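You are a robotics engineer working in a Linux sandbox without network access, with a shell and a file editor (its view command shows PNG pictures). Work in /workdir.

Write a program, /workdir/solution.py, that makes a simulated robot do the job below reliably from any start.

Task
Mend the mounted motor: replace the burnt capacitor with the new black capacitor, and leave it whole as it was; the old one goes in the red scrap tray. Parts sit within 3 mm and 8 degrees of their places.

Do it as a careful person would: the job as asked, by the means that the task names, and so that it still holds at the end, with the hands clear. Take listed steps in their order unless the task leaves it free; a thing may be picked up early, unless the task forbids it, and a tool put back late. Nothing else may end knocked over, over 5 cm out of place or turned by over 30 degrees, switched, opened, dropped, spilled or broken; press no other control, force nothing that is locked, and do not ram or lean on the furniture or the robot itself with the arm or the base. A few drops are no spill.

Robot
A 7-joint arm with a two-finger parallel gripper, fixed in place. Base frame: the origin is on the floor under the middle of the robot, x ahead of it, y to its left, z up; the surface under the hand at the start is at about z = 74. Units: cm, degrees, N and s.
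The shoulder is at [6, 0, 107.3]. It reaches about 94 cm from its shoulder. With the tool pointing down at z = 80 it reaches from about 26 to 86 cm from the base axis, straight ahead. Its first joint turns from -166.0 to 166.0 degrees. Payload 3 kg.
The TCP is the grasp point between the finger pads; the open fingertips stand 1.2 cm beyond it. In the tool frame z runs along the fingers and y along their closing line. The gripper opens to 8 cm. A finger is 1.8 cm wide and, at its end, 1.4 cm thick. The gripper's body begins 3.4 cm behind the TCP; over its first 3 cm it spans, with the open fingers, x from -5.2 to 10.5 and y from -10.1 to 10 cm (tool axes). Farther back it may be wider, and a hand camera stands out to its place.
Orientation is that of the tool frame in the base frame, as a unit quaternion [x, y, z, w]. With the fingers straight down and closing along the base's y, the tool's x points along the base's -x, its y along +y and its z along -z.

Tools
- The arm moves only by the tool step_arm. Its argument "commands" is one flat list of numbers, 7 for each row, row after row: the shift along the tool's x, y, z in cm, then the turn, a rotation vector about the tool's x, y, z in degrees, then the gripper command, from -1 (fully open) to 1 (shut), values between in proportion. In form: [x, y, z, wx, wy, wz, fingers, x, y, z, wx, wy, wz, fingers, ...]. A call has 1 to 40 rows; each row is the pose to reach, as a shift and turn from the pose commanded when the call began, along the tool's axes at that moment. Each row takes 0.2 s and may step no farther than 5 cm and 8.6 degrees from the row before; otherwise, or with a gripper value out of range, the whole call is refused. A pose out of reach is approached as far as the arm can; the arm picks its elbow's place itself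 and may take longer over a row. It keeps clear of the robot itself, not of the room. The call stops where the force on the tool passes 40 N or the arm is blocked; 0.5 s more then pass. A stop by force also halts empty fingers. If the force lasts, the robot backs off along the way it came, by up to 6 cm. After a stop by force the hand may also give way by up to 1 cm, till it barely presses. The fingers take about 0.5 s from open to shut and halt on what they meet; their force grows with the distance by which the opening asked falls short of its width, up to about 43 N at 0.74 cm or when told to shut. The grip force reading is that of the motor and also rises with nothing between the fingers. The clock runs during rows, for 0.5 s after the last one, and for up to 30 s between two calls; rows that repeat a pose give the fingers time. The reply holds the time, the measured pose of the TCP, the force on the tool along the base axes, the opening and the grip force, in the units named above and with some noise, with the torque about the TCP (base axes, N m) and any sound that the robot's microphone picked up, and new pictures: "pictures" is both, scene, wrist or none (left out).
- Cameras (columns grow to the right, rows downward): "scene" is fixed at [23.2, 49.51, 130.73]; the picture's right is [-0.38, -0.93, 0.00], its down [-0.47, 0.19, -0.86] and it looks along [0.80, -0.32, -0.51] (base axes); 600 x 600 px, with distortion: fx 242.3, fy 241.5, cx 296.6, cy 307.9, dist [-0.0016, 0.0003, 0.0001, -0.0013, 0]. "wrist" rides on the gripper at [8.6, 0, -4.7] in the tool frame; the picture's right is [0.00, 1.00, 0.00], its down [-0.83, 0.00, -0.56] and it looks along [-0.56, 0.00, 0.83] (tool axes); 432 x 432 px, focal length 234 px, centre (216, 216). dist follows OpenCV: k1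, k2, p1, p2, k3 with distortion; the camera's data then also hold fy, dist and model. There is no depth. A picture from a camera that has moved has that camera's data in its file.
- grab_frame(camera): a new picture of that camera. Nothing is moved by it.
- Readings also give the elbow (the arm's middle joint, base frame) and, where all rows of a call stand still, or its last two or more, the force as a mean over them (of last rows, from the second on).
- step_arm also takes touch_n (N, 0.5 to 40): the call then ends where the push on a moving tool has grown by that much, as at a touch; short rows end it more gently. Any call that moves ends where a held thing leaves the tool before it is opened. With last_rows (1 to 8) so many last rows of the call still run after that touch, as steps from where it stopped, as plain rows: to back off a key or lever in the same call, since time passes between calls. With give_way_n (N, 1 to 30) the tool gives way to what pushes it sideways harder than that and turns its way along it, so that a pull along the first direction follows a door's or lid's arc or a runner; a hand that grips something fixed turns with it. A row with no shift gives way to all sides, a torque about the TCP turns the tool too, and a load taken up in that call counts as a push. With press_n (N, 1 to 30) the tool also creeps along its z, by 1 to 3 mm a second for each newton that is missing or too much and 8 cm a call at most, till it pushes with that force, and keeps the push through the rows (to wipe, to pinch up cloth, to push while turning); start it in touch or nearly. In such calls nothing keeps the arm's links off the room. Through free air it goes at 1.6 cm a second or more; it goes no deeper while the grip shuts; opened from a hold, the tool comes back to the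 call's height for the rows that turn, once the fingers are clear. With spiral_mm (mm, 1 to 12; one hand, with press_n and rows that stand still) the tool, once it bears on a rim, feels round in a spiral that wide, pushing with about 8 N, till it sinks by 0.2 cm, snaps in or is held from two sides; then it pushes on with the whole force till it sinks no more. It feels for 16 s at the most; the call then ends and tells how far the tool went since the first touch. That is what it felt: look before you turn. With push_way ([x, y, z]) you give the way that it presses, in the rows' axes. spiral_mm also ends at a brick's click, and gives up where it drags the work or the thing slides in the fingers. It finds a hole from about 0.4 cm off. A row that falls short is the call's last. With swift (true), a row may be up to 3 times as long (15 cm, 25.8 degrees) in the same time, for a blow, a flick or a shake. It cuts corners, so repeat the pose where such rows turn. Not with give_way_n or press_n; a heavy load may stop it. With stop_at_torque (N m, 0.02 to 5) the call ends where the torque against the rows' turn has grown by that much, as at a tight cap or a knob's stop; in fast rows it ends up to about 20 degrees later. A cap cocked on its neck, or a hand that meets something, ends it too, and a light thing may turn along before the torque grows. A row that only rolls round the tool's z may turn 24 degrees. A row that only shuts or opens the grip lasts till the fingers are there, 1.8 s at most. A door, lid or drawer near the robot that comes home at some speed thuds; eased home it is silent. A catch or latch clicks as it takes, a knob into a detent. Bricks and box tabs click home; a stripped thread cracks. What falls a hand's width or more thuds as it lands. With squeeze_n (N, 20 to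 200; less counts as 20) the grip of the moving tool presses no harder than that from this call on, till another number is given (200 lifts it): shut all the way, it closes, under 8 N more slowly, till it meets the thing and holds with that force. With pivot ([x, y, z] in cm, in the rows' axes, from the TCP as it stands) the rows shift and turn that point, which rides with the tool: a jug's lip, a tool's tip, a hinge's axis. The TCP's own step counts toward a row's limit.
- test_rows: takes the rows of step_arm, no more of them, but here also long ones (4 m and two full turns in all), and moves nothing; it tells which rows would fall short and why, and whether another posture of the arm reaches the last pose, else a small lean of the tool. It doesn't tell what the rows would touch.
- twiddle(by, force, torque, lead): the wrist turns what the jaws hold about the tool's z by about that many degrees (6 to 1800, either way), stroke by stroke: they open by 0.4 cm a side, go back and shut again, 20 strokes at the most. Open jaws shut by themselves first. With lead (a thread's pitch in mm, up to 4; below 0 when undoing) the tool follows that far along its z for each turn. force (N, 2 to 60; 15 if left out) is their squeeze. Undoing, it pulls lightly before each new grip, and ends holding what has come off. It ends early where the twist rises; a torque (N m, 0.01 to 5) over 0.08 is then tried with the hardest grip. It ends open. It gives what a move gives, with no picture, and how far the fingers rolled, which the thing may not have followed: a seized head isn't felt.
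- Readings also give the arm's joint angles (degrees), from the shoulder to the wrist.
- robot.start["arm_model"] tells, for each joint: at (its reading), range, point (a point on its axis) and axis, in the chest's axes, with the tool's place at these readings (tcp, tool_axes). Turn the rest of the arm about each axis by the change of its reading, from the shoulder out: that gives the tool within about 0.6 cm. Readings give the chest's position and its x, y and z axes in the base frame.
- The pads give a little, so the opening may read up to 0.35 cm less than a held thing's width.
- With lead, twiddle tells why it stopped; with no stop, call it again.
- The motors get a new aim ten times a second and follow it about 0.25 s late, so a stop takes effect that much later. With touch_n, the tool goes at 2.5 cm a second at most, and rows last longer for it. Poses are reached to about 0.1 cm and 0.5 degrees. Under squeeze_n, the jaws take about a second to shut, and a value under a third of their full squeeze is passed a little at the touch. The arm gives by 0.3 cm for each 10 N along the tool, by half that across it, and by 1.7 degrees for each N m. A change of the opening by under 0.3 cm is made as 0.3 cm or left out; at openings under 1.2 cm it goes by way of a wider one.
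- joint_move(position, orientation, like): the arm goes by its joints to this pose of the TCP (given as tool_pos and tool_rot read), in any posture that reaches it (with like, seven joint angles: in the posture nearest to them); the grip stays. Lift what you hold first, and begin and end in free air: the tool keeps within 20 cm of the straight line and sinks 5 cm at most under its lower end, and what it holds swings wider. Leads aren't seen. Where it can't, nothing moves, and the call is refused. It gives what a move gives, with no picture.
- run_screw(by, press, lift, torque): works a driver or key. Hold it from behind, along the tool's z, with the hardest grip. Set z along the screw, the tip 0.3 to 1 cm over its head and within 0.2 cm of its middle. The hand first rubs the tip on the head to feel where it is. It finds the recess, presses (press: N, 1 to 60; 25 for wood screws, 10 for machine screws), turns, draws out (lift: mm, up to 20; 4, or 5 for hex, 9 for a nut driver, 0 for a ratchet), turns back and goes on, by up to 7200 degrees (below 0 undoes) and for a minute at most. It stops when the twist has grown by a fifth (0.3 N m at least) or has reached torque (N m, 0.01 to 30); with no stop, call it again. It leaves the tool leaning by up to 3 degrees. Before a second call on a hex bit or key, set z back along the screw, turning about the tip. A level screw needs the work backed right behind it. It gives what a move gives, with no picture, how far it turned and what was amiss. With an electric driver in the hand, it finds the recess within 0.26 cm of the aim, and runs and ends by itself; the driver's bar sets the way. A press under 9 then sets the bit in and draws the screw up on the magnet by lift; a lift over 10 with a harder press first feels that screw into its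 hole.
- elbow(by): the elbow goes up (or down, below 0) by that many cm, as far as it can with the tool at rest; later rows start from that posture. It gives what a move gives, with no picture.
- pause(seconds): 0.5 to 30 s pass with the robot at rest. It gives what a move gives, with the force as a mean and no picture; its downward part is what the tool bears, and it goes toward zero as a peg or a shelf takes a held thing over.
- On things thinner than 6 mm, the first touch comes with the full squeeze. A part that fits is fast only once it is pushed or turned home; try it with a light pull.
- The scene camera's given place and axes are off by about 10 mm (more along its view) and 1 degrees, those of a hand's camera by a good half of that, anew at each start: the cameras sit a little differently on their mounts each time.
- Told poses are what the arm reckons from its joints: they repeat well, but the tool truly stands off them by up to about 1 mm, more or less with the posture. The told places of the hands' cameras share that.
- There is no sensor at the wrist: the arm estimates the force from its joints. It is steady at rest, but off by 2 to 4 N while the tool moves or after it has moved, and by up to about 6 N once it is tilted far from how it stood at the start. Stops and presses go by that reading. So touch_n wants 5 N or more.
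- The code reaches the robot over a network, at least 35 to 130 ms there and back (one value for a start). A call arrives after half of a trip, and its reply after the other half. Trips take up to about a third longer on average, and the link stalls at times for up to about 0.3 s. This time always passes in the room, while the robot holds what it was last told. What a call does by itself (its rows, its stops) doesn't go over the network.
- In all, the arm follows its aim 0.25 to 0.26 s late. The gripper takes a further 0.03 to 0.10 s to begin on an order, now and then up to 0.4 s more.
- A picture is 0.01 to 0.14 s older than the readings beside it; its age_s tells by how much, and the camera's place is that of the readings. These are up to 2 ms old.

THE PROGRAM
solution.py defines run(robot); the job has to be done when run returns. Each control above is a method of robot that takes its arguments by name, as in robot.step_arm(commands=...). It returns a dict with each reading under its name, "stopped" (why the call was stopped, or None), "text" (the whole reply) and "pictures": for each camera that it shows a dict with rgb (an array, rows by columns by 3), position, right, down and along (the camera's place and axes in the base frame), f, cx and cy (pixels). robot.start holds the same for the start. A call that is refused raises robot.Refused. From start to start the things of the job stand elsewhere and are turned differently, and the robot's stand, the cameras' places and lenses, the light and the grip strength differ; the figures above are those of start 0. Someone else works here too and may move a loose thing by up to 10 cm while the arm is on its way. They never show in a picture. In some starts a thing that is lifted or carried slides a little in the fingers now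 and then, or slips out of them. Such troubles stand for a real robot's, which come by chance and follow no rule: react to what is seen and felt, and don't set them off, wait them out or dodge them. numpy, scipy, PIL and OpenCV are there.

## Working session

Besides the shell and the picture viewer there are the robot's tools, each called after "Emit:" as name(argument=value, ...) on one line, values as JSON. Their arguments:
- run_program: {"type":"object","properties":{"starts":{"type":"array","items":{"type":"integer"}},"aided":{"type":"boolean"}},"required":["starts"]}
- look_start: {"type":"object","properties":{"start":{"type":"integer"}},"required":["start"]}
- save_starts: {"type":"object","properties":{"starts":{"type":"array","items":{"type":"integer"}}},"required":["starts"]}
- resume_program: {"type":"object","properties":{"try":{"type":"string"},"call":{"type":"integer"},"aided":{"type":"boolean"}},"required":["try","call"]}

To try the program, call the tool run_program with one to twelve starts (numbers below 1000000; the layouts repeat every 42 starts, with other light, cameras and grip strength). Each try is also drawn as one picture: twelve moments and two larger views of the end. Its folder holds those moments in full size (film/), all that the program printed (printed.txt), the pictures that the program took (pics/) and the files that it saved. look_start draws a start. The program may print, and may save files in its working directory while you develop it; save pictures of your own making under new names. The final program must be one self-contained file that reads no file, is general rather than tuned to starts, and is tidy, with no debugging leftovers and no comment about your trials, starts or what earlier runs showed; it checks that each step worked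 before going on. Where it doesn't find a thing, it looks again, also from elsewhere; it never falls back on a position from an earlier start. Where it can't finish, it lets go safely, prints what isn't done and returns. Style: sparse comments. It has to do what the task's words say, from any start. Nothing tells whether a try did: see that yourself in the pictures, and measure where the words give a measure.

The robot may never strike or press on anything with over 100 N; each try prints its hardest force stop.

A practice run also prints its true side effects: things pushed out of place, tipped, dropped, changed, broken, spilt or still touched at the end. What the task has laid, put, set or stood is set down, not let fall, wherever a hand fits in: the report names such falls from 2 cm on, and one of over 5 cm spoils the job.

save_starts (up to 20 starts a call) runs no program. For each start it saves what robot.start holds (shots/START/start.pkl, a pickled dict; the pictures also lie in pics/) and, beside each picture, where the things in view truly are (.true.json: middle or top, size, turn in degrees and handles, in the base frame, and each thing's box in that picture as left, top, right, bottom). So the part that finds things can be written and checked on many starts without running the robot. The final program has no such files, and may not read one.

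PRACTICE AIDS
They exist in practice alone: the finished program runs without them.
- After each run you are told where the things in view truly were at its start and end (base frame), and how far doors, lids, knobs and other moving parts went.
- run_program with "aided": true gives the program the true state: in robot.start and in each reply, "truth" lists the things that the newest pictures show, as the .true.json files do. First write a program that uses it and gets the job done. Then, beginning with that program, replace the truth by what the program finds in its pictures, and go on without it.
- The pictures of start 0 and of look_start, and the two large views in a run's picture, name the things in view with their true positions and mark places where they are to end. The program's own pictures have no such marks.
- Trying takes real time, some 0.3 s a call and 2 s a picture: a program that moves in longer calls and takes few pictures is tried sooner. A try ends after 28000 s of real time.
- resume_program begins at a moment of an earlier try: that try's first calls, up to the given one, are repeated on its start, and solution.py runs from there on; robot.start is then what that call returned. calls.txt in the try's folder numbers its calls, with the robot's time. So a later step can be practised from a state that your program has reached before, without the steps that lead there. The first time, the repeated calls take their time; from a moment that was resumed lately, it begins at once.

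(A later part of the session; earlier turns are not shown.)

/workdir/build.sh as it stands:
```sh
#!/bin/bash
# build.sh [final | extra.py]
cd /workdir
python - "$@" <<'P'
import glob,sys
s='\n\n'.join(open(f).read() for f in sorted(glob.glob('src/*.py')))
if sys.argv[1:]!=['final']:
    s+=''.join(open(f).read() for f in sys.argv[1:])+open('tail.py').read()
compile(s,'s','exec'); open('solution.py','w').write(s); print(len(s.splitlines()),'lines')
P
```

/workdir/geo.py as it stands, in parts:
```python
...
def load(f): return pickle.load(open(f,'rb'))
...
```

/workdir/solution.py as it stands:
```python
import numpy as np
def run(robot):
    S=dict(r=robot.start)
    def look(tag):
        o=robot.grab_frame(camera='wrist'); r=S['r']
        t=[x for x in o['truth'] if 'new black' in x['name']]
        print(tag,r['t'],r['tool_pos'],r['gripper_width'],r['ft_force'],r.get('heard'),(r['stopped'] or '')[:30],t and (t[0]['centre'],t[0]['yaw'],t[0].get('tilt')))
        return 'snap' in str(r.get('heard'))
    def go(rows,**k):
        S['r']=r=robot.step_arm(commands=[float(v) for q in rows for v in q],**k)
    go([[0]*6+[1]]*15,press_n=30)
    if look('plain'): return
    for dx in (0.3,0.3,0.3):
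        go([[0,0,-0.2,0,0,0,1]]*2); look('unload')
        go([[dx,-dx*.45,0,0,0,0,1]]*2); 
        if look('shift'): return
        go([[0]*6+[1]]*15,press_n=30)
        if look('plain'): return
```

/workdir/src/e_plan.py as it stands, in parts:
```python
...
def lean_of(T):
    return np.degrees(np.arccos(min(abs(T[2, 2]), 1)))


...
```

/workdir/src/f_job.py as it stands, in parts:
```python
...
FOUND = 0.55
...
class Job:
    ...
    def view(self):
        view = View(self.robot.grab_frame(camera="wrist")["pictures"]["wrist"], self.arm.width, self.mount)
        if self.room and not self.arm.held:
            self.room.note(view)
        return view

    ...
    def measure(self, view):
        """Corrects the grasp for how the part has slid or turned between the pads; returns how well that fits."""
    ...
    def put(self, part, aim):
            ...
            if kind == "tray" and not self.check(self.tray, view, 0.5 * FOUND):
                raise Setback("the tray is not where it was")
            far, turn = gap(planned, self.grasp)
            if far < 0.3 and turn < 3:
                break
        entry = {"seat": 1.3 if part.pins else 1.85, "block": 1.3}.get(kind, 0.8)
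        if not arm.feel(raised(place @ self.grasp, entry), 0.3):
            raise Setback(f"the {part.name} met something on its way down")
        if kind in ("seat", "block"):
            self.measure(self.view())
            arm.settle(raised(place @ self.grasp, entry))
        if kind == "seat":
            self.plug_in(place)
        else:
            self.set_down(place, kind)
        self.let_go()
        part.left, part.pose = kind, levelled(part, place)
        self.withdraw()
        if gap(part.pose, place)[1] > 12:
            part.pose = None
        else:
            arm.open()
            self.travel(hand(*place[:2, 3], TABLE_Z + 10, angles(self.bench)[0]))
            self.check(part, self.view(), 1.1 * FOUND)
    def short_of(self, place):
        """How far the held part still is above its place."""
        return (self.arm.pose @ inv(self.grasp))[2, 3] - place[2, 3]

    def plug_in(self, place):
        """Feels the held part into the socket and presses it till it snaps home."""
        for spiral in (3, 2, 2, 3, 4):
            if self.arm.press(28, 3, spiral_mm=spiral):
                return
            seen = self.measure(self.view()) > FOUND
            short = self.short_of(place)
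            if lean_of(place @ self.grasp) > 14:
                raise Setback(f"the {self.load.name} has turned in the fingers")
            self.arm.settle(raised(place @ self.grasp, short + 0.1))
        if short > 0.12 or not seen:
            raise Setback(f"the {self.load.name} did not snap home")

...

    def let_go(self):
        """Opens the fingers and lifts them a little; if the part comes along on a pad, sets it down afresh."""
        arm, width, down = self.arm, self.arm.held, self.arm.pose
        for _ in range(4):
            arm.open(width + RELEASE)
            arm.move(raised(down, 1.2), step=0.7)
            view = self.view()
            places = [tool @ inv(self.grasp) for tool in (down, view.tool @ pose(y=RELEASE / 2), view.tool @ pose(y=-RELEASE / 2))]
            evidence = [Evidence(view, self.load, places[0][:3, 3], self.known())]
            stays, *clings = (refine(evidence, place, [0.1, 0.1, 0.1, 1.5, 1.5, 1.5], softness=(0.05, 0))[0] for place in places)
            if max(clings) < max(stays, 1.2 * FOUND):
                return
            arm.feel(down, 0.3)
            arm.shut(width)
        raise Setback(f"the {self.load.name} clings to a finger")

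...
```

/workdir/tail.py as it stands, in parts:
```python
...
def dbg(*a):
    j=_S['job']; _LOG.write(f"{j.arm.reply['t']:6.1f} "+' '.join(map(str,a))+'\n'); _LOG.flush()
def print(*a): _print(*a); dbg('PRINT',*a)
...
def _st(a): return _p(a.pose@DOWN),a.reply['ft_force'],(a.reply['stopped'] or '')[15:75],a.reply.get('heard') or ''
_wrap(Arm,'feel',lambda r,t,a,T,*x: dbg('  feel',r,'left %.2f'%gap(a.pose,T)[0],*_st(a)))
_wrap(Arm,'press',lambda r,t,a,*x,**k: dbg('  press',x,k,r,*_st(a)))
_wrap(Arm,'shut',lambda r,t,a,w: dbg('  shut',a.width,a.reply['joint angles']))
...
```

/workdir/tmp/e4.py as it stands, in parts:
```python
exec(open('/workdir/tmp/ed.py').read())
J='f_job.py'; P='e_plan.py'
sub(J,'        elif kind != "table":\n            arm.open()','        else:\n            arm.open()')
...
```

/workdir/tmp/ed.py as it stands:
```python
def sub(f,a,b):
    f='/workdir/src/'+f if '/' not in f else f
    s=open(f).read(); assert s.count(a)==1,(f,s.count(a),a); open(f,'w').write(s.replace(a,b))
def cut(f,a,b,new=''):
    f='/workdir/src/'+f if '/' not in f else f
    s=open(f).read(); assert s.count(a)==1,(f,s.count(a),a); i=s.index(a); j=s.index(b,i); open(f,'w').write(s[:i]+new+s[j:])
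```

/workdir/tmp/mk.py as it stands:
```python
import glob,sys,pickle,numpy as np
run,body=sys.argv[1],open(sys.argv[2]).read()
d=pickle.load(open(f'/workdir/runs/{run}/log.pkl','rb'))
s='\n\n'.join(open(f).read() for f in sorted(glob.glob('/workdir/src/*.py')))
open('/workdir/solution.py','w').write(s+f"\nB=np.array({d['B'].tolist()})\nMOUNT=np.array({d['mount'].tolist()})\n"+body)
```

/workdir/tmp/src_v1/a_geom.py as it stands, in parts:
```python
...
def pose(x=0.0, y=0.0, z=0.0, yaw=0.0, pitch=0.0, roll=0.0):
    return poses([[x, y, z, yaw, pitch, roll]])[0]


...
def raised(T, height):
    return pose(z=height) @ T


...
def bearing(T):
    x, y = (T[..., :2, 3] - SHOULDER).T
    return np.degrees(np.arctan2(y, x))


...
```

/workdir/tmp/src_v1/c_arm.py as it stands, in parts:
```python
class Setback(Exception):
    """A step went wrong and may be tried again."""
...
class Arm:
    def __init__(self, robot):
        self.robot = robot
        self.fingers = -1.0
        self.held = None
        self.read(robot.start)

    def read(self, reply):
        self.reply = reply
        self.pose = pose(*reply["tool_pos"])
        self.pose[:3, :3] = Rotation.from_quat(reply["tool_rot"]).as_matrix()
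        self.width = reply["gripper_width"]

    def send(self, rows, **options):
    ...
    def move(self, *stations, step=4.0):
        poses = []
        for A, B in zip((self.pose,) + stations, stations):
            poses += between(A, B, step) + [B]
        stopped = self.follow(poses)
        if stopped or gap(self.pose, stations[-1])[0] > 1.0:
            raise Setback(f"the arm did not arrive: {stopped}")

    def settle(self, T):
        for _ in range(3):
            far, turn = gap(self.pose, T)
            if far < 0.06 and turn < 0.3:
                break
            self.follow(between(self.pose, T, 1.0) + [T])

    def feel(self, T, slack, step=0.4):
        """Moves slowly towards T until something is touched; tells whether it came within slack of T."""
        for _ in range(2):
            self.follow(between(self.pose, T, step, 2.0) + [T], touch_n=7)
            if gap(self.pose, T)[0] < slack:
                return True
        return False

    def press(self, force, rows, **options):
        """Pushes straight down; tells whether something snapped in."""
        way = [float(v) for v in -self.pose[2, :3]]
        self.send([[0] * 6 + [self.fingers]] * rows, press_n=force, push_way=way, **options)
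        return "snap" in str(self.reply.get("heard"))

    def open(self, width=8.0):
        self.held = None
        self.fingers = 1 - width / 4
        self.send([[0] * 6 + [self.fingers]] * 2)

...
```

```bash
cd /workdir && cat src/e_plan.py src/d_room.py
```

```text
BLOCK = pose(-3, -12.5, 2.6)


def make_grasps(part):
    """Ways to hold a part: the tool's poses in its frame, the widths between the pads, and the costs."""
    ways = [(pose(), 1, 0), (pose(yaw=90), 0, 6)] + [(pose(roll=90), 2, 15)] * bool(part.pins)
    turns = poses(grid([0], [0], [0], [0, 180], [0], [0]))[:, None] @ poses(grid([0], [0], [0], [0], range(0, 360, 2), [0])) @ DOWN
    grasps, widths, costs = [], [], []
    for turn, across, cost in ways:
        turned = pose(z=-part.pins / 2 * (across == 2)) @ turn @ turns.reshape(-1, 4, 4)
        for shares in grid(*[[0, 0.4, -0.4, 0.62, -0.62]] * 2):
            shares = np.insert(shares, across, 0)
            off = norm(shares + 0.45 * turned[:, :3, 2], axis=1)
            for back in (0, 0.45, 0.95):
                tools = pose(*shares * part.half) @ turned @ pose(z=-back)
                bite = (part.half - abs(apply(tools, [[0, 0, 1.2]])[:, 0])).min(1)
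                fine = (off < 0.6) & ((back == 0) | ((bite > 0.55) & (np.arange(len(off)) % 3 == 0)))
                grasps.append(tools[fine])
                costs.append(cost + 8 * off[fine] ** 2 + 18 * back)
                widths.append(np.full(fine.sum(), 2 * part.half[across] + part.pins * (across == 2)))
    return [np.concatenate(column) for column in (grasps, widths, costs)]


def strain(tools, most_lean):
    """The cost of each pose of the tool to the wrist; infinite beyond its range."""
    lean = np.degrees(np.arccos(np.clip(-tools[:, 2, 2], -1, 1)))
    yaw = (np.degrees(np.arctan2(-tools[:, 1, 0], -tools[:, 0, 0])) - bearing(tools) + 135) % 360 - 135
    fine = (lean <= most_lean) & (yaw > -100) & (yaw < 190) & ((lean < 31) | (abs(yaw) < 80))
    return np.where(fine, 0.08 * lean + 0.03 * np.maximum(abs(yaw) - 45, 0), np.inf)


def looking(spot, distance, yaw, pitch):
    """The tool's pose that has a spot in the middle of the picture."""
    return hand(*spot, yaw, pitch) @ pose(*-LENS[:3, 3] - distance * LENS[:3, 2])


def lean_of(T):
    return np.degrees(np.arccos(min(abs(T[2, 2]), 1)))


def levelled(part, T):
    """The pose in which a part comes to rest when it is let go almost level."""
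    axis = abs(T[2, :3]).argmax()
    level = T.copy()
    level[:3, :3] = Rotation.from_rotvec(np.cross(T[:3, axis] * np.sign(T[2, axis]), [0, 0, 1])).as_matrix() @ T[:3, :3]
    return raised(level, part.bottom(T) - part.bottom(level))


def from_line(points, start, end):
    share = np.clip((points - start) @ (end - start) / norm(end - start) ** 2, 0, 1)
    return norm(points - start - share[:, None] * (end - start), axis=1)


class Goal:
    """Poses in which a part may be left on a level floor; spots, yaws, pitches and spins each come with a cost."""

    def __init__(self, kind, part, frame, floor, spots, yaws, pitches, spins):
        choices = [np.reshape(choice, (-1, columns)) for choice, columns in zip((spots, yaws, pitches, spins), (3, 2, 2, 2))]
        picks = grid(*[np.arange(len(choice)) for choice in choices])
        spot, yaw, pitch, spin = (choice[pick] for choice, pick in zip(choices, picks.T))
        self.kind, self.most_lean = kind, 14 if kind == "seat" else 60
        self.costs = np.float64(spot[:, -1] + yaw[:, -1] + pitch[:, -1] + spin[:, -1])
        self.places = np.tile(frame, (len(picks), 1, 1))
        if len(picks):
            zero = np.zeros(len(picks))
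            self.places = frame @ poses(np.c_[spot[:, :2], zero, yaw[:, 0], pitch[:, 0], zero])
            self.places = self.places @ poses(np.c_[zero, zero, zero, spin[:, 0], zero, zero])
            self.places[:, 2, 3] += floor - part.bottom(self.places)


def priced(values, best=0.0, rate=0.0):
    return [[value, rate * abs(value - best)] for value in values]


class Planner:
    """Chooses how to take a part and where to leave it."""

    def __init__(self, arm, room, bench, tray, part, others):
        self.arm, self.room, self.bench, self.tray, self.part = arm, room, bench, tray, part
        shadow = [] if part.pose is None else [(T, half + 0.6) for T, half in part.boxes(part.pose).values()]
        self.maps = [room.heights(others, margin, shadow) for margin in (0.7, 0.25)]
        self.refused = []

    def spots(self, spots, costs, count):
        """The cheapest spots of the bench's frame that are free, with their costs."""
        radius = norm(self.part.half[1:]) + 0.75
        costs = np.where(self.room.vacant(self.maps[1], apply(self.bench, spots), radius), costs, np.inf)
        best = np.argsort(costs)[:min(count, np.count_nonzero(costs < np.inf))]
        return np.c_[spots[best, :2], costs[best]]

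    def parking(self):
        """Near the socket, but out of the way of the hand at the block and of the way to the tray."""
        spots = grid(np.arange(-20, 7, 1.5), np.arange(-21, 20, 1.5), [0])
        tray = apply(inv(self.bench), self.tray[:3, 3]) * [1, 1, 0]
        by_block = (spots[:, 1] < 2.5) & (spots[:, 0] > -21)
        return self.spots(spots, norm(spots - [-4, 0, 0], axis=1) + 15 * by_block + 8 * (from_line(spots, np.zeros(3), tray) < 5.5), 25)

    def staging(self):
        """Where the hand has room to take the part at a slant."""
        spots = grid(np.arange(-19, -8, 2.0), np.arange(-24, 20, 3.0), [0])
        tools = self.bench @ poses(np.c_[spots, 0 * spots]) @ hand(0.6, 0, 2.0, 0, 52)
        costs = self.crowding(tools, hand_points(8)) + 0.25 * abs(norm(tools[:, :2, 3] - SHOULDER, axis=1) - 45)
        return self.spots(spots, costs + 0.1 * norm(tools[:, :2, 3] - self.arm.pose[:2, 3], axis=1), 4)

    def goals(self, aim):
        """The aim, and after it the poses from which the aim may be easier to reach."""
        part, bench = self.part, self.bench
        level, either, all_round = priced([0]), priced([0, 180]), priced(range(0, 360, 30))
        if aim == "seat":
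            yield Goal("seat", part, bench, part.bottom(bench @ pose(z=part.seat)), [0, 0, 0], level, level, priced([0, 180], 0, 0.01))
        if aim == "tray":
            pitches = priced([20, 24, 28, 36, 45, 60, 75, 90, 105], 90, 0.15) + [[180, 10]]
            yield Goal("tray", part, self.tray, TABLE_Z + 0.4, [0, 0, 0], all_round, pitches, priced([0, 90, 180, 270]))
        elif aim and part.pins:
            yield Goal("block", part, bench, part.bottom(bench @ BLOCK), [*BLOCK[:2, 3], 0], priced([0, 6, -6], 0, 1),
                       priced([0, 2, -2, 4, -4, 7, -7], 0, 0.7), either)
        elif aim:
            yield Goal("park", part, bench, TABLE_Z, self.parking(), priced(range(-90, 91, 30), 0, 0.05),
                       priced([0, 10, -10], 0, 0.5), priced([0, 90, 180, 270]))
        spots, square = self.staging(), priced([0, 25, -25], 0, 0.15)
        flat = priced(range(60, 121, 10), 90, 0.25)
        yield Goal("table", part, bench, TABLE_Z, spots, square, flat, either)
        yield Goal("table", part, bench, TABLE_Z, spots[:2], all_round, flat + [[45, 12], [12, 20]] * bool(part.pins), either)
        yield Goal("table", part, bench, TABLE_Z, spots, square, priced([90, 180]), priced([0, 90, 180, 270]))

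    def crowding(self, tools, points, extra=0):
        """The cost of how near the hand comes to things; infinite where it would touch."""
        wide, narrow = (np.maximum(heights, extra) for heights in self.maps)
        cost = np.full(len(tools), np.inf)
        rest = np.flatnonzero(self.room.spare(narrow, tools, points[::11]) > 0.04)
        for heights, surcharge in ((narrow, 5), (wide, 0)):
            spare = self.room.spare(heights, tools[rest], points)
            rest, spare = rest[spare > 0.04], spare[spare > 0.04]
            cost[rest] = np.minimum(cost[rest], surcharge + 10 * np.maximum(0.4 - spare, 0))
        return cost

    def reaches(self, *tools):
        if any(far < 3 and turn < 12 for far, turn in (gap(T, other) for T in tools for other in self.refused)):
            return False
        for T in tools:
            if not self.arm.reaches(T):
                self.refused.append(T)
                return False
        return True

    def picks(self, most_lean):
        """The clear ways to take the part where it is: tool poses, grasps, widths, openings and costs."""
        part, found = self.part, []
        grasps, widths, costs = make_grasps(part)
        own = self.room.tops(part.boxes(part.pose).values(), 0.25)
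        for skew, play, surcharge in ((0, 1.8, 0), (0, 1.1, 4), (12, 2.2, 12), (-12, 2.2, 12)):
            tools = part.pose @ grasps @ pose(roll=skew)
            cost = costs + surcharge + strain(tools, most_lean)
            if skew:
                cost[abs(tools[:, 2, 1]) > abs((part.pose @ grasps)[:, 2, 1]) - 0.15] = np.inf
            for width in np.unique(widths):
                some = (widths == width) & (cost < np.inf)
                cost[some] += self.crowding(tools[some], hand_points(min(width + play, 8)), own)
            found.append([column[cost < np.inf] for column in (tools, grasps, widths, np.minimum(widths + play, 8), cost)])
        return [np.concatenate(column) for column in zip(*found)]

    def pairs(self, goal, tools, grasps, widths, costs):
        """Yields a grasp's number and a place for the part that go together, the cheapest first."""
        upright = np.float32(-goal.places[:, 2, :3]) @ np.float32(grasps[:, :3, 2].T)
        places, ways = np.nonzero(upright > np.cos(np.radians(goal.most_lean)))
        cheapest = np.argsort(costs[ways] + goal.costs[places] - 8 * upright[places, ways])[:150000]
        places, ways = places[cheapest], ways[cheapest]
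        ends = goal.places[places] @ grasps[ways]
        turn = norm(ends[:, :3, 1] - tools[ways, :3, 1], axis=1)
        total = costs[ways] + goal.costs[places] + strain(ends, goal.most_lean) + 3 * turn
        order = np.argsort(total)[:np.count_nonzero(total < np.inf)]
        for batch in np.split(order, range(3000, len(order), 3000)):
            for width in np.unique(widths[ways[batch]]):
                some = batch[widths[ways[batch]] == width]
                total[some] += self.crowding(ends[some], hand_points(width, width + RELEASE))
            for k in batch[np.argsort(total[batch])]:
                if total[k] < np.inf:
                    yield ways[k], goal.places[places[k]]

    def choose_pick(self, aim, most_lean):
        """The tool's pose, the grasp, the width and the opening for the first goal that can be served."""
        tools, grasps, widths, openings, costs = self.picks(most_lean)
        for goal in self.goals(aim):
            for way, place in self.pairs(goal, tools, grasps, widths, costs):
                if self.reaches(tools[way], place @ grasps[way]):
                    return tools[way], grasps[way], widths[way], openings[way]
        raise Setback(f"there is no way to take the {self.part.name}")

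    def choose_place(self, aim, grasp, width):
        for goal in self.goals(aim):
            for _, place in self.pairs(goal, self.arm.pose[None], grasp[None], np.array([width]), np.zeros(1)):
                if self.reaches(place @ grasp):
                    return goal.kind, place
        raise Setback(f"there is no place to put the {self.part.name} down")
def hand_points(*widths):
    """Points on the hand, in the tool's frame: fingers, body, side box, camera stalk, wrist and camera."""
    tool = np.eye(4)
    extents = [([-2.3, -10.1, -5], [2.3, 10.1, -3.35], 0.8), ([-2.8, -10.4, -14], [2.8, 10.4, -5], 1.5),
               ([-5.3, -2.2, -10], [-2.8, 2.2, -4.3], 1.0), ([2.8, -0.7, -11], [9, 0.7, -6.5], 1.4), ([-5, -5, -26], [5, 5, -12], 2.5)]
    pieces = [(piece, 0.5) for width in widths for piece in finger_boxes(tool, width)]
    pieces += [(box(tool, low, high), spacing) for low, high, spacing in extents] + [(box(LENS, [-1.7, -1.7, -4], [1.7, 1.7, 0]), 1.0)]
    return np.float32(np.concatenate([apply(T, shell(half, spacing)) for (T, half), spacing in pieces]))


def disc(radius):
    return cv2.getStructuringElement(cv2.MORPH_ELLIPSE, (2 * round(radius / CELL) + 1,) * 2)


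def depth(mask):
    return cv2.distanceTransform(np.uint8(mask), cv2.DIST_L2, 3) * CELL


class Room:
    """The table about the bench as a map of heights: known things by their boxes, all else by where no wood shows."""

    def __init__(self, bench):
        self.corner, self.count = bench[:2, 3] - 50, round(100 / CELL)
        axis = (np.arange(self.count) + 0.5) * CELL
        self.cells = grid(self.corner[0] + axis, self.corner[1] + axis, [TABLE_Z]).reshape(self.count, self.count, 3)
        self.bare = np.zeros((self.count, self.count), np.uint8)
        ahead = apply(inv(bench), self.cells)[..., 0]
        self.front, self.back, self.solid = ahead < -20, ahead > 12, np.zeros(ahead.shape, bool)

    def note(self, view):
        wood = cv2.morphologyEx(view.wood, cv2.MORPH_OPEN, np.ones((5, 5)))
        wood[view.nearness(finger_boxes(view.tool, view.width), 0.7) > 0] = 0
        steep = norm(self.cells - view.camera[:3, 3], axis=2) < 2.2 * (view.camera[2, 3] - TABLE_Z)
        self.bare |= (lookup(wood, view.project(self.cells)) > 0.5) & steep & ~self.solid

    def index(self, points):
        return tuple(np.moveaxis(np.clip((points[..., :2] - self.corner) / CELL, 0, self.count - 1).astype(int), -1, 0))

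    def tops(self, boxes, margin):
        """The heights of the boxes above the table, widened by a margin."""
        height = np.zeros(self.bare.shape, np.float32)
        for T, half in boxes:
            window = tuple(slice(k.min(), k.max() + 1) for k in self.index(apply(T, shell(half, 99))))
            share = free_share(T[:3, 3] + [0, 0, 1e4], self.cells[window], [(T, half)])
            height[window] = np.maximum(height[window], (1 - share) * 1e4)
        return cv2.dilate(height + 0.15 * (height > 0), disc(margin))

    def clutter(self, boxes):
        """How deep each cell lies within what is neither bare table nor one of the boxes."""
        clear = self.bare | (self.tops(boxes, 1.0) > 0)
        _, patches, sizes, _ = cv2.connectedComponentsWithStats(cv2.dilate(clear, disc(0.4)))
        table = (clear > 0) & (sizes[patches, cv2.CC_STAT_AREA] * CELL ** 2 > 100)
        return depth(cv2.morphologyEx(np.uint8(~table & ~self.front), cv2.MORPH_OPEN, disc(0.15)))

    def heights(self, boxes, margin, ignored=()):
        """The heights with the clutter, which is taken to be the higher the wider it is."""
        clutter = self.clutter([*boxes, *ignored])
        height = np.minimum(0.3 * (clutter > 0) + 2.1 * clutter, 28)
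        return np.maximum(cv2.dilate(np.float32(height), disc(margin)), self.tops(boxes, margin))

    def wide(self, boxes):
        """The clutter that is much wider than a part."""
        return depth(self.clutter(boxes) < 4.5) < 4.5

    def screen(self, boxes, views):
        """Blanks the wide clutter out of the views."""
        wide = self.wide(boxes)
        for view in views:
            pixels = grid(*map(np.arange, view.light.shape))[:, ::-1]
            rays = np.c_[(pixels - view.centre) / view.focal, np.ones(len(pixels))] @ view.camera[:3, :3].T
            ends = view.camera[:3, 3] + rays * (view.camera[2, 3] - TABLE_Z) / np.maximum(-rays[:, 2:], 0.01)
            view.blank = wide[self.index(ends)].reshape(view.light.shape)

    def spare(self, heights, places, points):
        """For each pose of a stack, how far the points could sink before they touch."""
        spare = [np.zeros(0)]
        for k in range(0, len(places), 500):
            moved = apply(np.float32(places[k:k + 500]), points)
            spare.append((moved[..., 2] - heights[self.index(moved)]).min(1) - TABLE_Z)
        return np.concatenate(spare)

    def vacant(self, heights, spots, radius):
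        """Which spots have bare table all round them."""
        free = (heights == 0) & (~self.front | (cv2.morphologyEx(self.bare, cv2.MORPH_CLOSE, disc(0.3)) > 0))
        return depth(free)[self.index(spots)] > radius

    def route(self, heights, A, B, points, lowest):
        """Stations from A to B: up, across at the lowest clear height, perhaps with a bend, and down."""
        way = B[:2, 3] - A[:2, 3]
        aside = np.array([way[1], -way[0]]) / max(norm(way), 8)
        routes = []
        for bend in (0, 4, -4, 8, -8, 13, -13):
            middle = hand(*(A[:2, 3] + B[:2, 3]) / 2 + bend * aside, (A[2, 3] + B[2, 3]) / 2, *(wrist_angles(A) + wrist_angles(B)) / 2)
            path = np.array([A] + between(A, middle, 0.7, 3) + between(middle, B, 0.7, 3))
            height = max(lowest, (path[:, 2, 3] - self.spare(heights, path, points)).max() + 0.5)
            stations = [raised(T, max(height - T[2, 3], 0)) for T in ([A, middle, B] if bend else [A, B])]
            routes.append((height + 0.2 * abs(bend), stations))
        return min(routes, key=lambda route: route[0])[1]
```

```bash
cd /workdir && cp -r src tmp/src_v2 && python - <<'P'
exec(open('tmp/ed.py').read())
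sub('c_arm.py','''        self.held = None
        self.read(robot.start)
''','''        self.held, self.snapped = None, False
        self.read(robot.start)
''')
sub('c_arm.py','''        self.width = reply["gripper_width"]
''','''        self.width, self.force = reply["gripper_width"], np.array(reply["ft_force"])
        self.snapped |= "snap" in str(reply.get("heard"))
''')
cut('c_arm.py','    def press(','    def open(','''    def press(self, force, rows=3, shift=(0, 0, 0), **options):
        """Pushes straight down, with the aim moved by a shift in the base's axes."""
        axes = self.pose[:3, :3].T
        self.send([[*axes @ shift, 0, 0, 0, self.fingers]] * rows, press_n=force, push_way=(-axes[:, 2]).tolist(), **options)

    def ease(self):
        """Takes most of the load off the tool."""
        self.send([[*self.pose[:3, :3].T @ self.force * [0.015, 0.015, 0.025], 0, 0, 0, self.fingers]] * 2)

''')
sub('f_job.py','''        if kind in ("seat", "block"):
            self.measure(self.view())
            arm.settle(raised(place @ self.grasp, entry))
        if kind == "seat":
            self.plug_in(place)
        else:
            self.set_down(place, kind)
''','''        if kind == "seat":
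            self.plug_in(place, entry)
        else:
            self.set_down(place, entry, kind)
''')
cut('f_job.py','    def plug_in(','    def let_go(','''    def line_up(self, place, height):
        self.measure(self.view())
        self.arm.settle(raised(place @ self.grasp, height))

    def plug_in(self, place, entry):
        """Feels the held part into the socket and presses it till it snaps home."""
        arm = self.arm
        for spiral in (3, 3, 4):
            self.line_up(place, entry)
            if lean_of(arm.pose) > 15:
                raise Setback(f"the {self.load.name} has turned in the fingers")
            arm.snapped = False
            arm.press(28, spiral_mm=spiral)
            if not arm.snapped and self.within(place, 0.6):
                self.push_home()
            if arm.snapped or self.within(place, 0.12):
                return
            arm.move(raised(arm.pose, entry - self.short_of(place)), step=0.3)
        raise Setback(f"the {self.load.name} did not snap home")

    def within(self, place, height):
        return self.measure(self.view()) > FOUND and self.short_of(place) < height

    def push_home(self):
        """Under load the arm yields outward and can leave the part on the socket's rim, so it is drawn inward."""
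        arm = self.arm
        inward = pose(yaw=bearing(arm.pose))[:3, 0] * -1
        for _ in range(5):
            shift = 0.03 * arm.force * [1, 1, 0] + 0.15 * inward
            arm.press(30, 12, shift / max(norm(shift) / 0.35, 1))
            if arm.snapped:
                break
        arm.ease()

    def set_down(self, place, entry, kind):
        if kind == "block":
            self.line_up(place, entry)
        if not self.arm.feel(raised(place @ self.grasp, -0.7), 1.1, 0.2) and kind == "block":
            self.arm.press(10, spiral_mm=4)
        if self.short_of(place) > (1.0 if kind == "table" else 0.55):
            raise Setback(f"the {self.load.name} did not go down into its place")

''')
P
cat > tmp/body_ph.py <<'P'
def run(robot):
    job=Job(robot); arm=job.arm; arm.fingers=1.0; arm.held=arm.width; job.bench=B
    p=Arm.press; e=Arm.ease
    def st(tag): print(tag,np.round((inv(B)@arm.pose)[:3,3],2),arm.force,arm.snapped,arm.reply['stopped'],round(arm.reply['t'],1))
    def pp(self,*a,**k): p(self,*a,**k); st('press '+str(np.round(a[2],2)))
    Arm.press=pp
    st('start')
    job.push_home(); st('eased')
    arm.open(arm.held+1); st('open')
P
python tmp/mk.py 029_start29 tmp/body_ph.py; grep -n "" runs/029_start29/calls.txt | sed -n 155,160p | cut -c1-150
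```

```text
155:155 211.2 s step_arm
156:156 212.1 s step_arm
157:157 219.8 s step_arm
158:158 219.8 s grab_frame
159:159 221.9 s step_arm
160:160 222.9 s step_arm
```

Emit:
resume_program(try="029_start29", call=157, aided=true)

```text
start 29: the program ran to its end; ended at 225 s after 3 calls; force stops 0; side effects: none; picture: runs/038_start29/film.png
truly, at the start (base frame, cm): new black capacitor middle [75.8, 14.8, 75.0], turned -113.0 degrees; grey capacitor cover middle [70.7, 29.0, 77.2], turned -90.0 degrees; scrap tray top [68.6, 41.1, 74.4], turned -113.0 degrees; green plug middle [64.3, 5.1, 74.6], turned 90.0 degrees; brown plug middle [64.3, 0.9, 74.6], turned 90.0 degrees; yellow plug middle [64.3, -3.3, 74.6], turned 90.0 degrees; blue plug middle [64.3, -7.5, 74.6], turned 90.0 degrees; green lead middle [76.2, 5.1, 74.3]; brown lead middle [76.2, 0.9, 74.3]; yellow lead middle [76.2, -3.4, 74.3]; blue lead middle [76.2, -7.6, 74.3]
truly, at the end (base frame, cm): new black capacitor middle [70.7, 29.0, 77.0], turned 90.0 degrees; grey capacitor cover middle [61.3, 32.1, 76.3], turned -91.0 degrees; burnt capacitor middle [67.7, 41.2, 75.4], turned -83.0 degrees; scrap tray top [68.7, 41.2, 74.4], turned -113.0 degrees; red scrap tray middle [68.7, 41.2, 75.5], turned -113.0 degrees; green lead middle [76.2, 5.1, 74.3]; green plug middle [64.3, 5.1, 74.6], turned 90.0 degrees; brown lead middle [76.2, 0.9, 74.3]; brown plug middle [64.3, 0.9, 74.6], turned 90.0 degrees; leaflet middle [98.6, 40.1, 87.3], turned -84.0 degrees; green plug middle [88.1, 5.1, 74.6], turned 90.0 degrees; yellow plug middle [64.3, -3.3, 74.6], turned 90.0 degrees; yellow lead middle [76.2, -3.4, 74.3]; brown plug middle [88.1, 0.9, 74.6],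 turned 90.0 degrees; yellow plug middle [88.1, -3.3, 74.6], turned 90.0 degrees; blue lead middle [76.2, -7.6, 74.3]
start [-0.1  -0.13  4.62] [ 0.3 -1.2 -1.2] False stopped in row 3: it sank and bears again, or is held from two sides; the commanded pose is now the measured one 219.8
press [-0.13 -0.1  -0.  ] [-0.06 -0.03  4.33] [-11.   -4.8  30.6] True None 222.8
eased [-0.08 -0.03  4.32] [ 2.2  1.4 14.5] True None 223.7
open [-0.09 -0.03  4.31] [ 0.5 -1.8  1.8] True None 225.1
```

```bash
cd /workdir && python tmp/mk.py 029_start13 tmp/body_ph.py
```

```text
(no output)
```

Emit:
resume_program(try="029_start13", call=158)

```text
start 13: the program ran to its end; ended at 236 s after 4 calls; force stops 0; side effects: none; picture: runs/039_start13/film.png
truly, at the start (base frame, cm): new black capacitor middle [45.6, 34.0, 75.0], turned -53.0 degrees; grey capacitor cover middle [60.7, 34.0, 77.2], turned -90.0 degrees; scrap tray top [64.8, 51.3, 74.4], turned -84.0 degrees
truly, at the end (base frame, cm): new black capacitor middle [60.8, 34.0, 77.0], turned 90.0 degrees; grey capacitor cover middle [51.2, 37.0, 76.3], turned -90.0 degrees; burnt capacitor middle [63.7, 51.0, 75.4], turned -76.0 degrees; scrap tray top [64.8, 51.3, 74.4], turned -84.0 degrees; red scrap tray middle [64.8, 51.3, 75.5], turned -84.0 degrees; green lead middle [66.2, 10.1, 74.3]; green plug middle [54.3, 10.1, 74.6], turned 90.0 degrees; leaflet middle [86.5, 47.2, 87.3], turned -83.0 degrees; brown lead middle [66.2, 5.9, 74.3]; brown plug middle [54.3, 5.9, 74.6], turned 90.0 degrees; yellow lead middle [66.2, 1.6, 74.3]; yellow plug middle [54.3, 1.7, 74.6], turned 90.0 degrees; blue lead middle [66.2, -2.5, 74.3]; blue plug middle [54.3, -2.5, 74.6], turned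 90.0 degrees
start [0.13 0.01 4.75] [-0.3 -2.5  1.2] False stopped in row 3: it sank and bears again, or is held from two sides; the commanded pose is now the measured one 227.6
press [-0.14 -0.15  0.  ] [0.14 0.01 4.73] [-8.7 -6.9 29.8] False None 230.6
press [-0.28 -0.21  0.  ] [ 0.1  -0.03  4.31] [-4.  -1.9 29. ] True None 233.6
eased [ 0.09 -0.03  4.31] [ 6.6  4.  11.3] True None 234.6
open [ 0.09 -0.04  4.3 ] [ 0.8 -1.5  0.3] True None 236.0
```

Emit:
resume_program(try="029_start25", call=165)

```text
start 25: the program ran to its end; ended at 235 s after 3 calls; force stops 0; side effects: none; picture: runs/040_start25/film.png
truly, at the start (base frame, cm): new black capacitor middle [70.2, 12.8, 75.0], turned 111.0 degrees; grey capacitor cover middle [60.7, 24.0, 77.2], turned -90.0 degrees; scrap tray top [62.9, 40.3, 74.4], turned -104.0 degrees; green plug middle [54.3, 0.1, 74.6], turned 90.0 degrees; brown plug middle [54.3, -4.1, 74.6], turned 90.0 degrees; red scrap tray middle [62.9, 40.3, 75.5], turned -104.0 degrees
truly, at the end (base frame, cm): new black capacitor middle [60.7, 24.0, 77.0], turned 90.0 degrees; grey capacitor cover middle [51.3, 26.9, 76.3], turned -90.0 degrees; burnt capacitor middle [62.5, 40.1, 75.4], turned -77.0 degrees; scrap tray top [62.9, 40.3, 74.4], turned -104.0 degrees; red scrap tray middle [62.9, 40.3, 75.5], turned -104.0 degrees; leaflet middle [87.4, 28.4, 87.3], turned -93.0 degrees
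start [ -0.03 -10.25   4.44] [ 2.2  0.8 -1.4] False stopped in row 3: it sank and bears again, or is held from two sides; the commanded pose is now the measured one 229.2
press [-0.07 -0.04 -0.  ] [  0.1  -10.2    4.18] [-9.4 -3.8 31.6] True None 232.3
eased [  0.1  -10.2    4.18] [ 3.5  1.5 12.7] True None 233.5
open [  0.1  -10.2    4.18] [-0.1 -0.7 -0.3] True None 235.1
```

Emit:
resume_program(try="026_start23", call=196)

```text
start 23: the program ran to its end; ended at 288 s after 3 calls; force stops 0; side effects: none; picture: runs/041_start23/film.png
truly, at the start (base frame, cm): new black capacitor middle [52.7, 25.7, 75.0], turned -94.0 degrees; grey capacitor cover middle [60.7, 29.0, 77.2], turned -90.0 degrees; scrap tray top [58.3, 44.2, 74.4], turned -57.0 degrees; brown plug middle [54.3, 0.9, 74.6], turned 90.0 degrees; green plug middle [54.3, 5.1, 74.6], turned 90.0 degrees; yellow plug middle [54.3, -3.3, 74.6], turned 90.0 degrees; blue plug middle [54.3, -7.5, 74.6], turned 90.0 degrees; brown lead middle [66.2, 0.9, 74.3]; green lead middle [66.2, 5.1, 74.3]; yellow lead middle [66.2, -3.4, 74.3]; blue lead middle [66.2, -7.6, 74.3]
truly, at the end (base frame, cm): new black capacitor middle [60.7, 29.0, 77.0], turned 90.0 degrees; grey capacitor cover middle [51.3, 32.0, 76.3], turned -90.0 degrees; burnt capacitor middle [57.5, 44.1, 75.4], turned -87.0 degrees; scrap tray top [58.4, 44.2, 74.4], turned -57.0 degrees; red scrap tray middle [58.4, 44.2, 75.5], turned -57.0 degrees; green lead middle [66.2, 5.1, 74.3]; green plug middle [54.3, 5.1, 74.6], turned 90.0 degrees; leaflet middle [88.1, 39.1, 87.3], turned -82.0 degrees; brown lead middle [66.2, 0.9, 74.3]; brown plug middle [54.3, 0.9, 74.6], turned 90.0 degrees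; yellow lead middle [66.2, -3.4, 74.3]; yellow plug middle [54.3, -3.3, 74.6], turned 90.0 degrees; blue lead middle [66.2, -7.6, 74.3]; blue plug middle [54.3, -7.5, 74.6], turned 90.0 degrees
start [-0.18 -5.15  4.52] [ 2.1  1.4 -3.1] False stopped in row 3: it sank and bears again, or is held from two sides; the commanded pose is now the measured one 282.4
press [-0.07 -0.03 -0.  ] [ 0.05 -5.09  4.19] [-6.6 -3.8 29.1] True None 285.5
eased [ 0.05 -5.09  4.19] [ 1.2 -2.5 13.7] True None 286.6
open [ 0.05 -5.09  4.18] [ 0.9  0.6 -0.5] True None 288.2
```

Emit:
resume_program(try="026_start27", call=142)

```text
start 27: the program ran to its end; ended at 204 s after 4 calls; force stops 0; side effects: none; picture: runs/042_start27/film.png
truly, at the start (base frame, cm): new black capacitor middle [48.9, 12.6, 75.0], turned 95.0 degrees; grey capacitor cover middle [60.7, 29.0, 77.2], turned -90.0 degrees; scrap tray top [54.2, 44.1, 74.4], turned -114.0 degrees
truly, at the end (base frame, cm): new black capacitor middle [60.8, 29.0, 77.0], turned 90.0 degrees; grey capacitor cover middle [51.2, 32.1, 76.3], turned -89.0 degrees; burnt capacitor middle [53.5, 44.2, 75.4], turned -84.0 degrees; scrap tray top [54.3, 44.1, 74.4], turned -114.0 degrees; red scrap tray middle [54.3, 44.1, 75.5], turned -114.0 degrees; leaflet middle [88.1, 30.5, 87.3], turned -86.0 degrees
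start [ 0.22 -5.12  4.58] [-0.6 -0.7  0.4] False stopped in row 3: it sank and bears again, or is held from two sides; the commanded pose is now the measured one 194.9
press [-0.15 -0.09  0.  ] [ 0.23 -5.14  4.56] [-9.6 -5.6 28.3] False None 197.9
press [-0.3  -0.17  0.  ] [ 0.17 -5.15  4.25] [-5.2 -0.9 29.7] True None 200.9
eased [ 0.16 -5.16  4.25] [ 4.4  3.5 11.9] True None 201.9
open [ 0.15 -5.15  4.25] [-1.2  0.7  0.2] True None 203.5
```

```bash
cd /workdir && python - <<'P'
exec(open('tmp/ed.py').read())
sub('f_job.py','inward = pose(yaw=bearing(arm.pose))[:3, 0] * -1','inward = -pose(yaw=bearing(arm.pose))[:3, 0]')
sub('/workdir/tail.py',"dbg('  press',x,k,r,*_st(a))","dbg('  press',x[:2],k,a.snapped,*_st(a))")
P
./build.sh
```

```text
1400 lines
```

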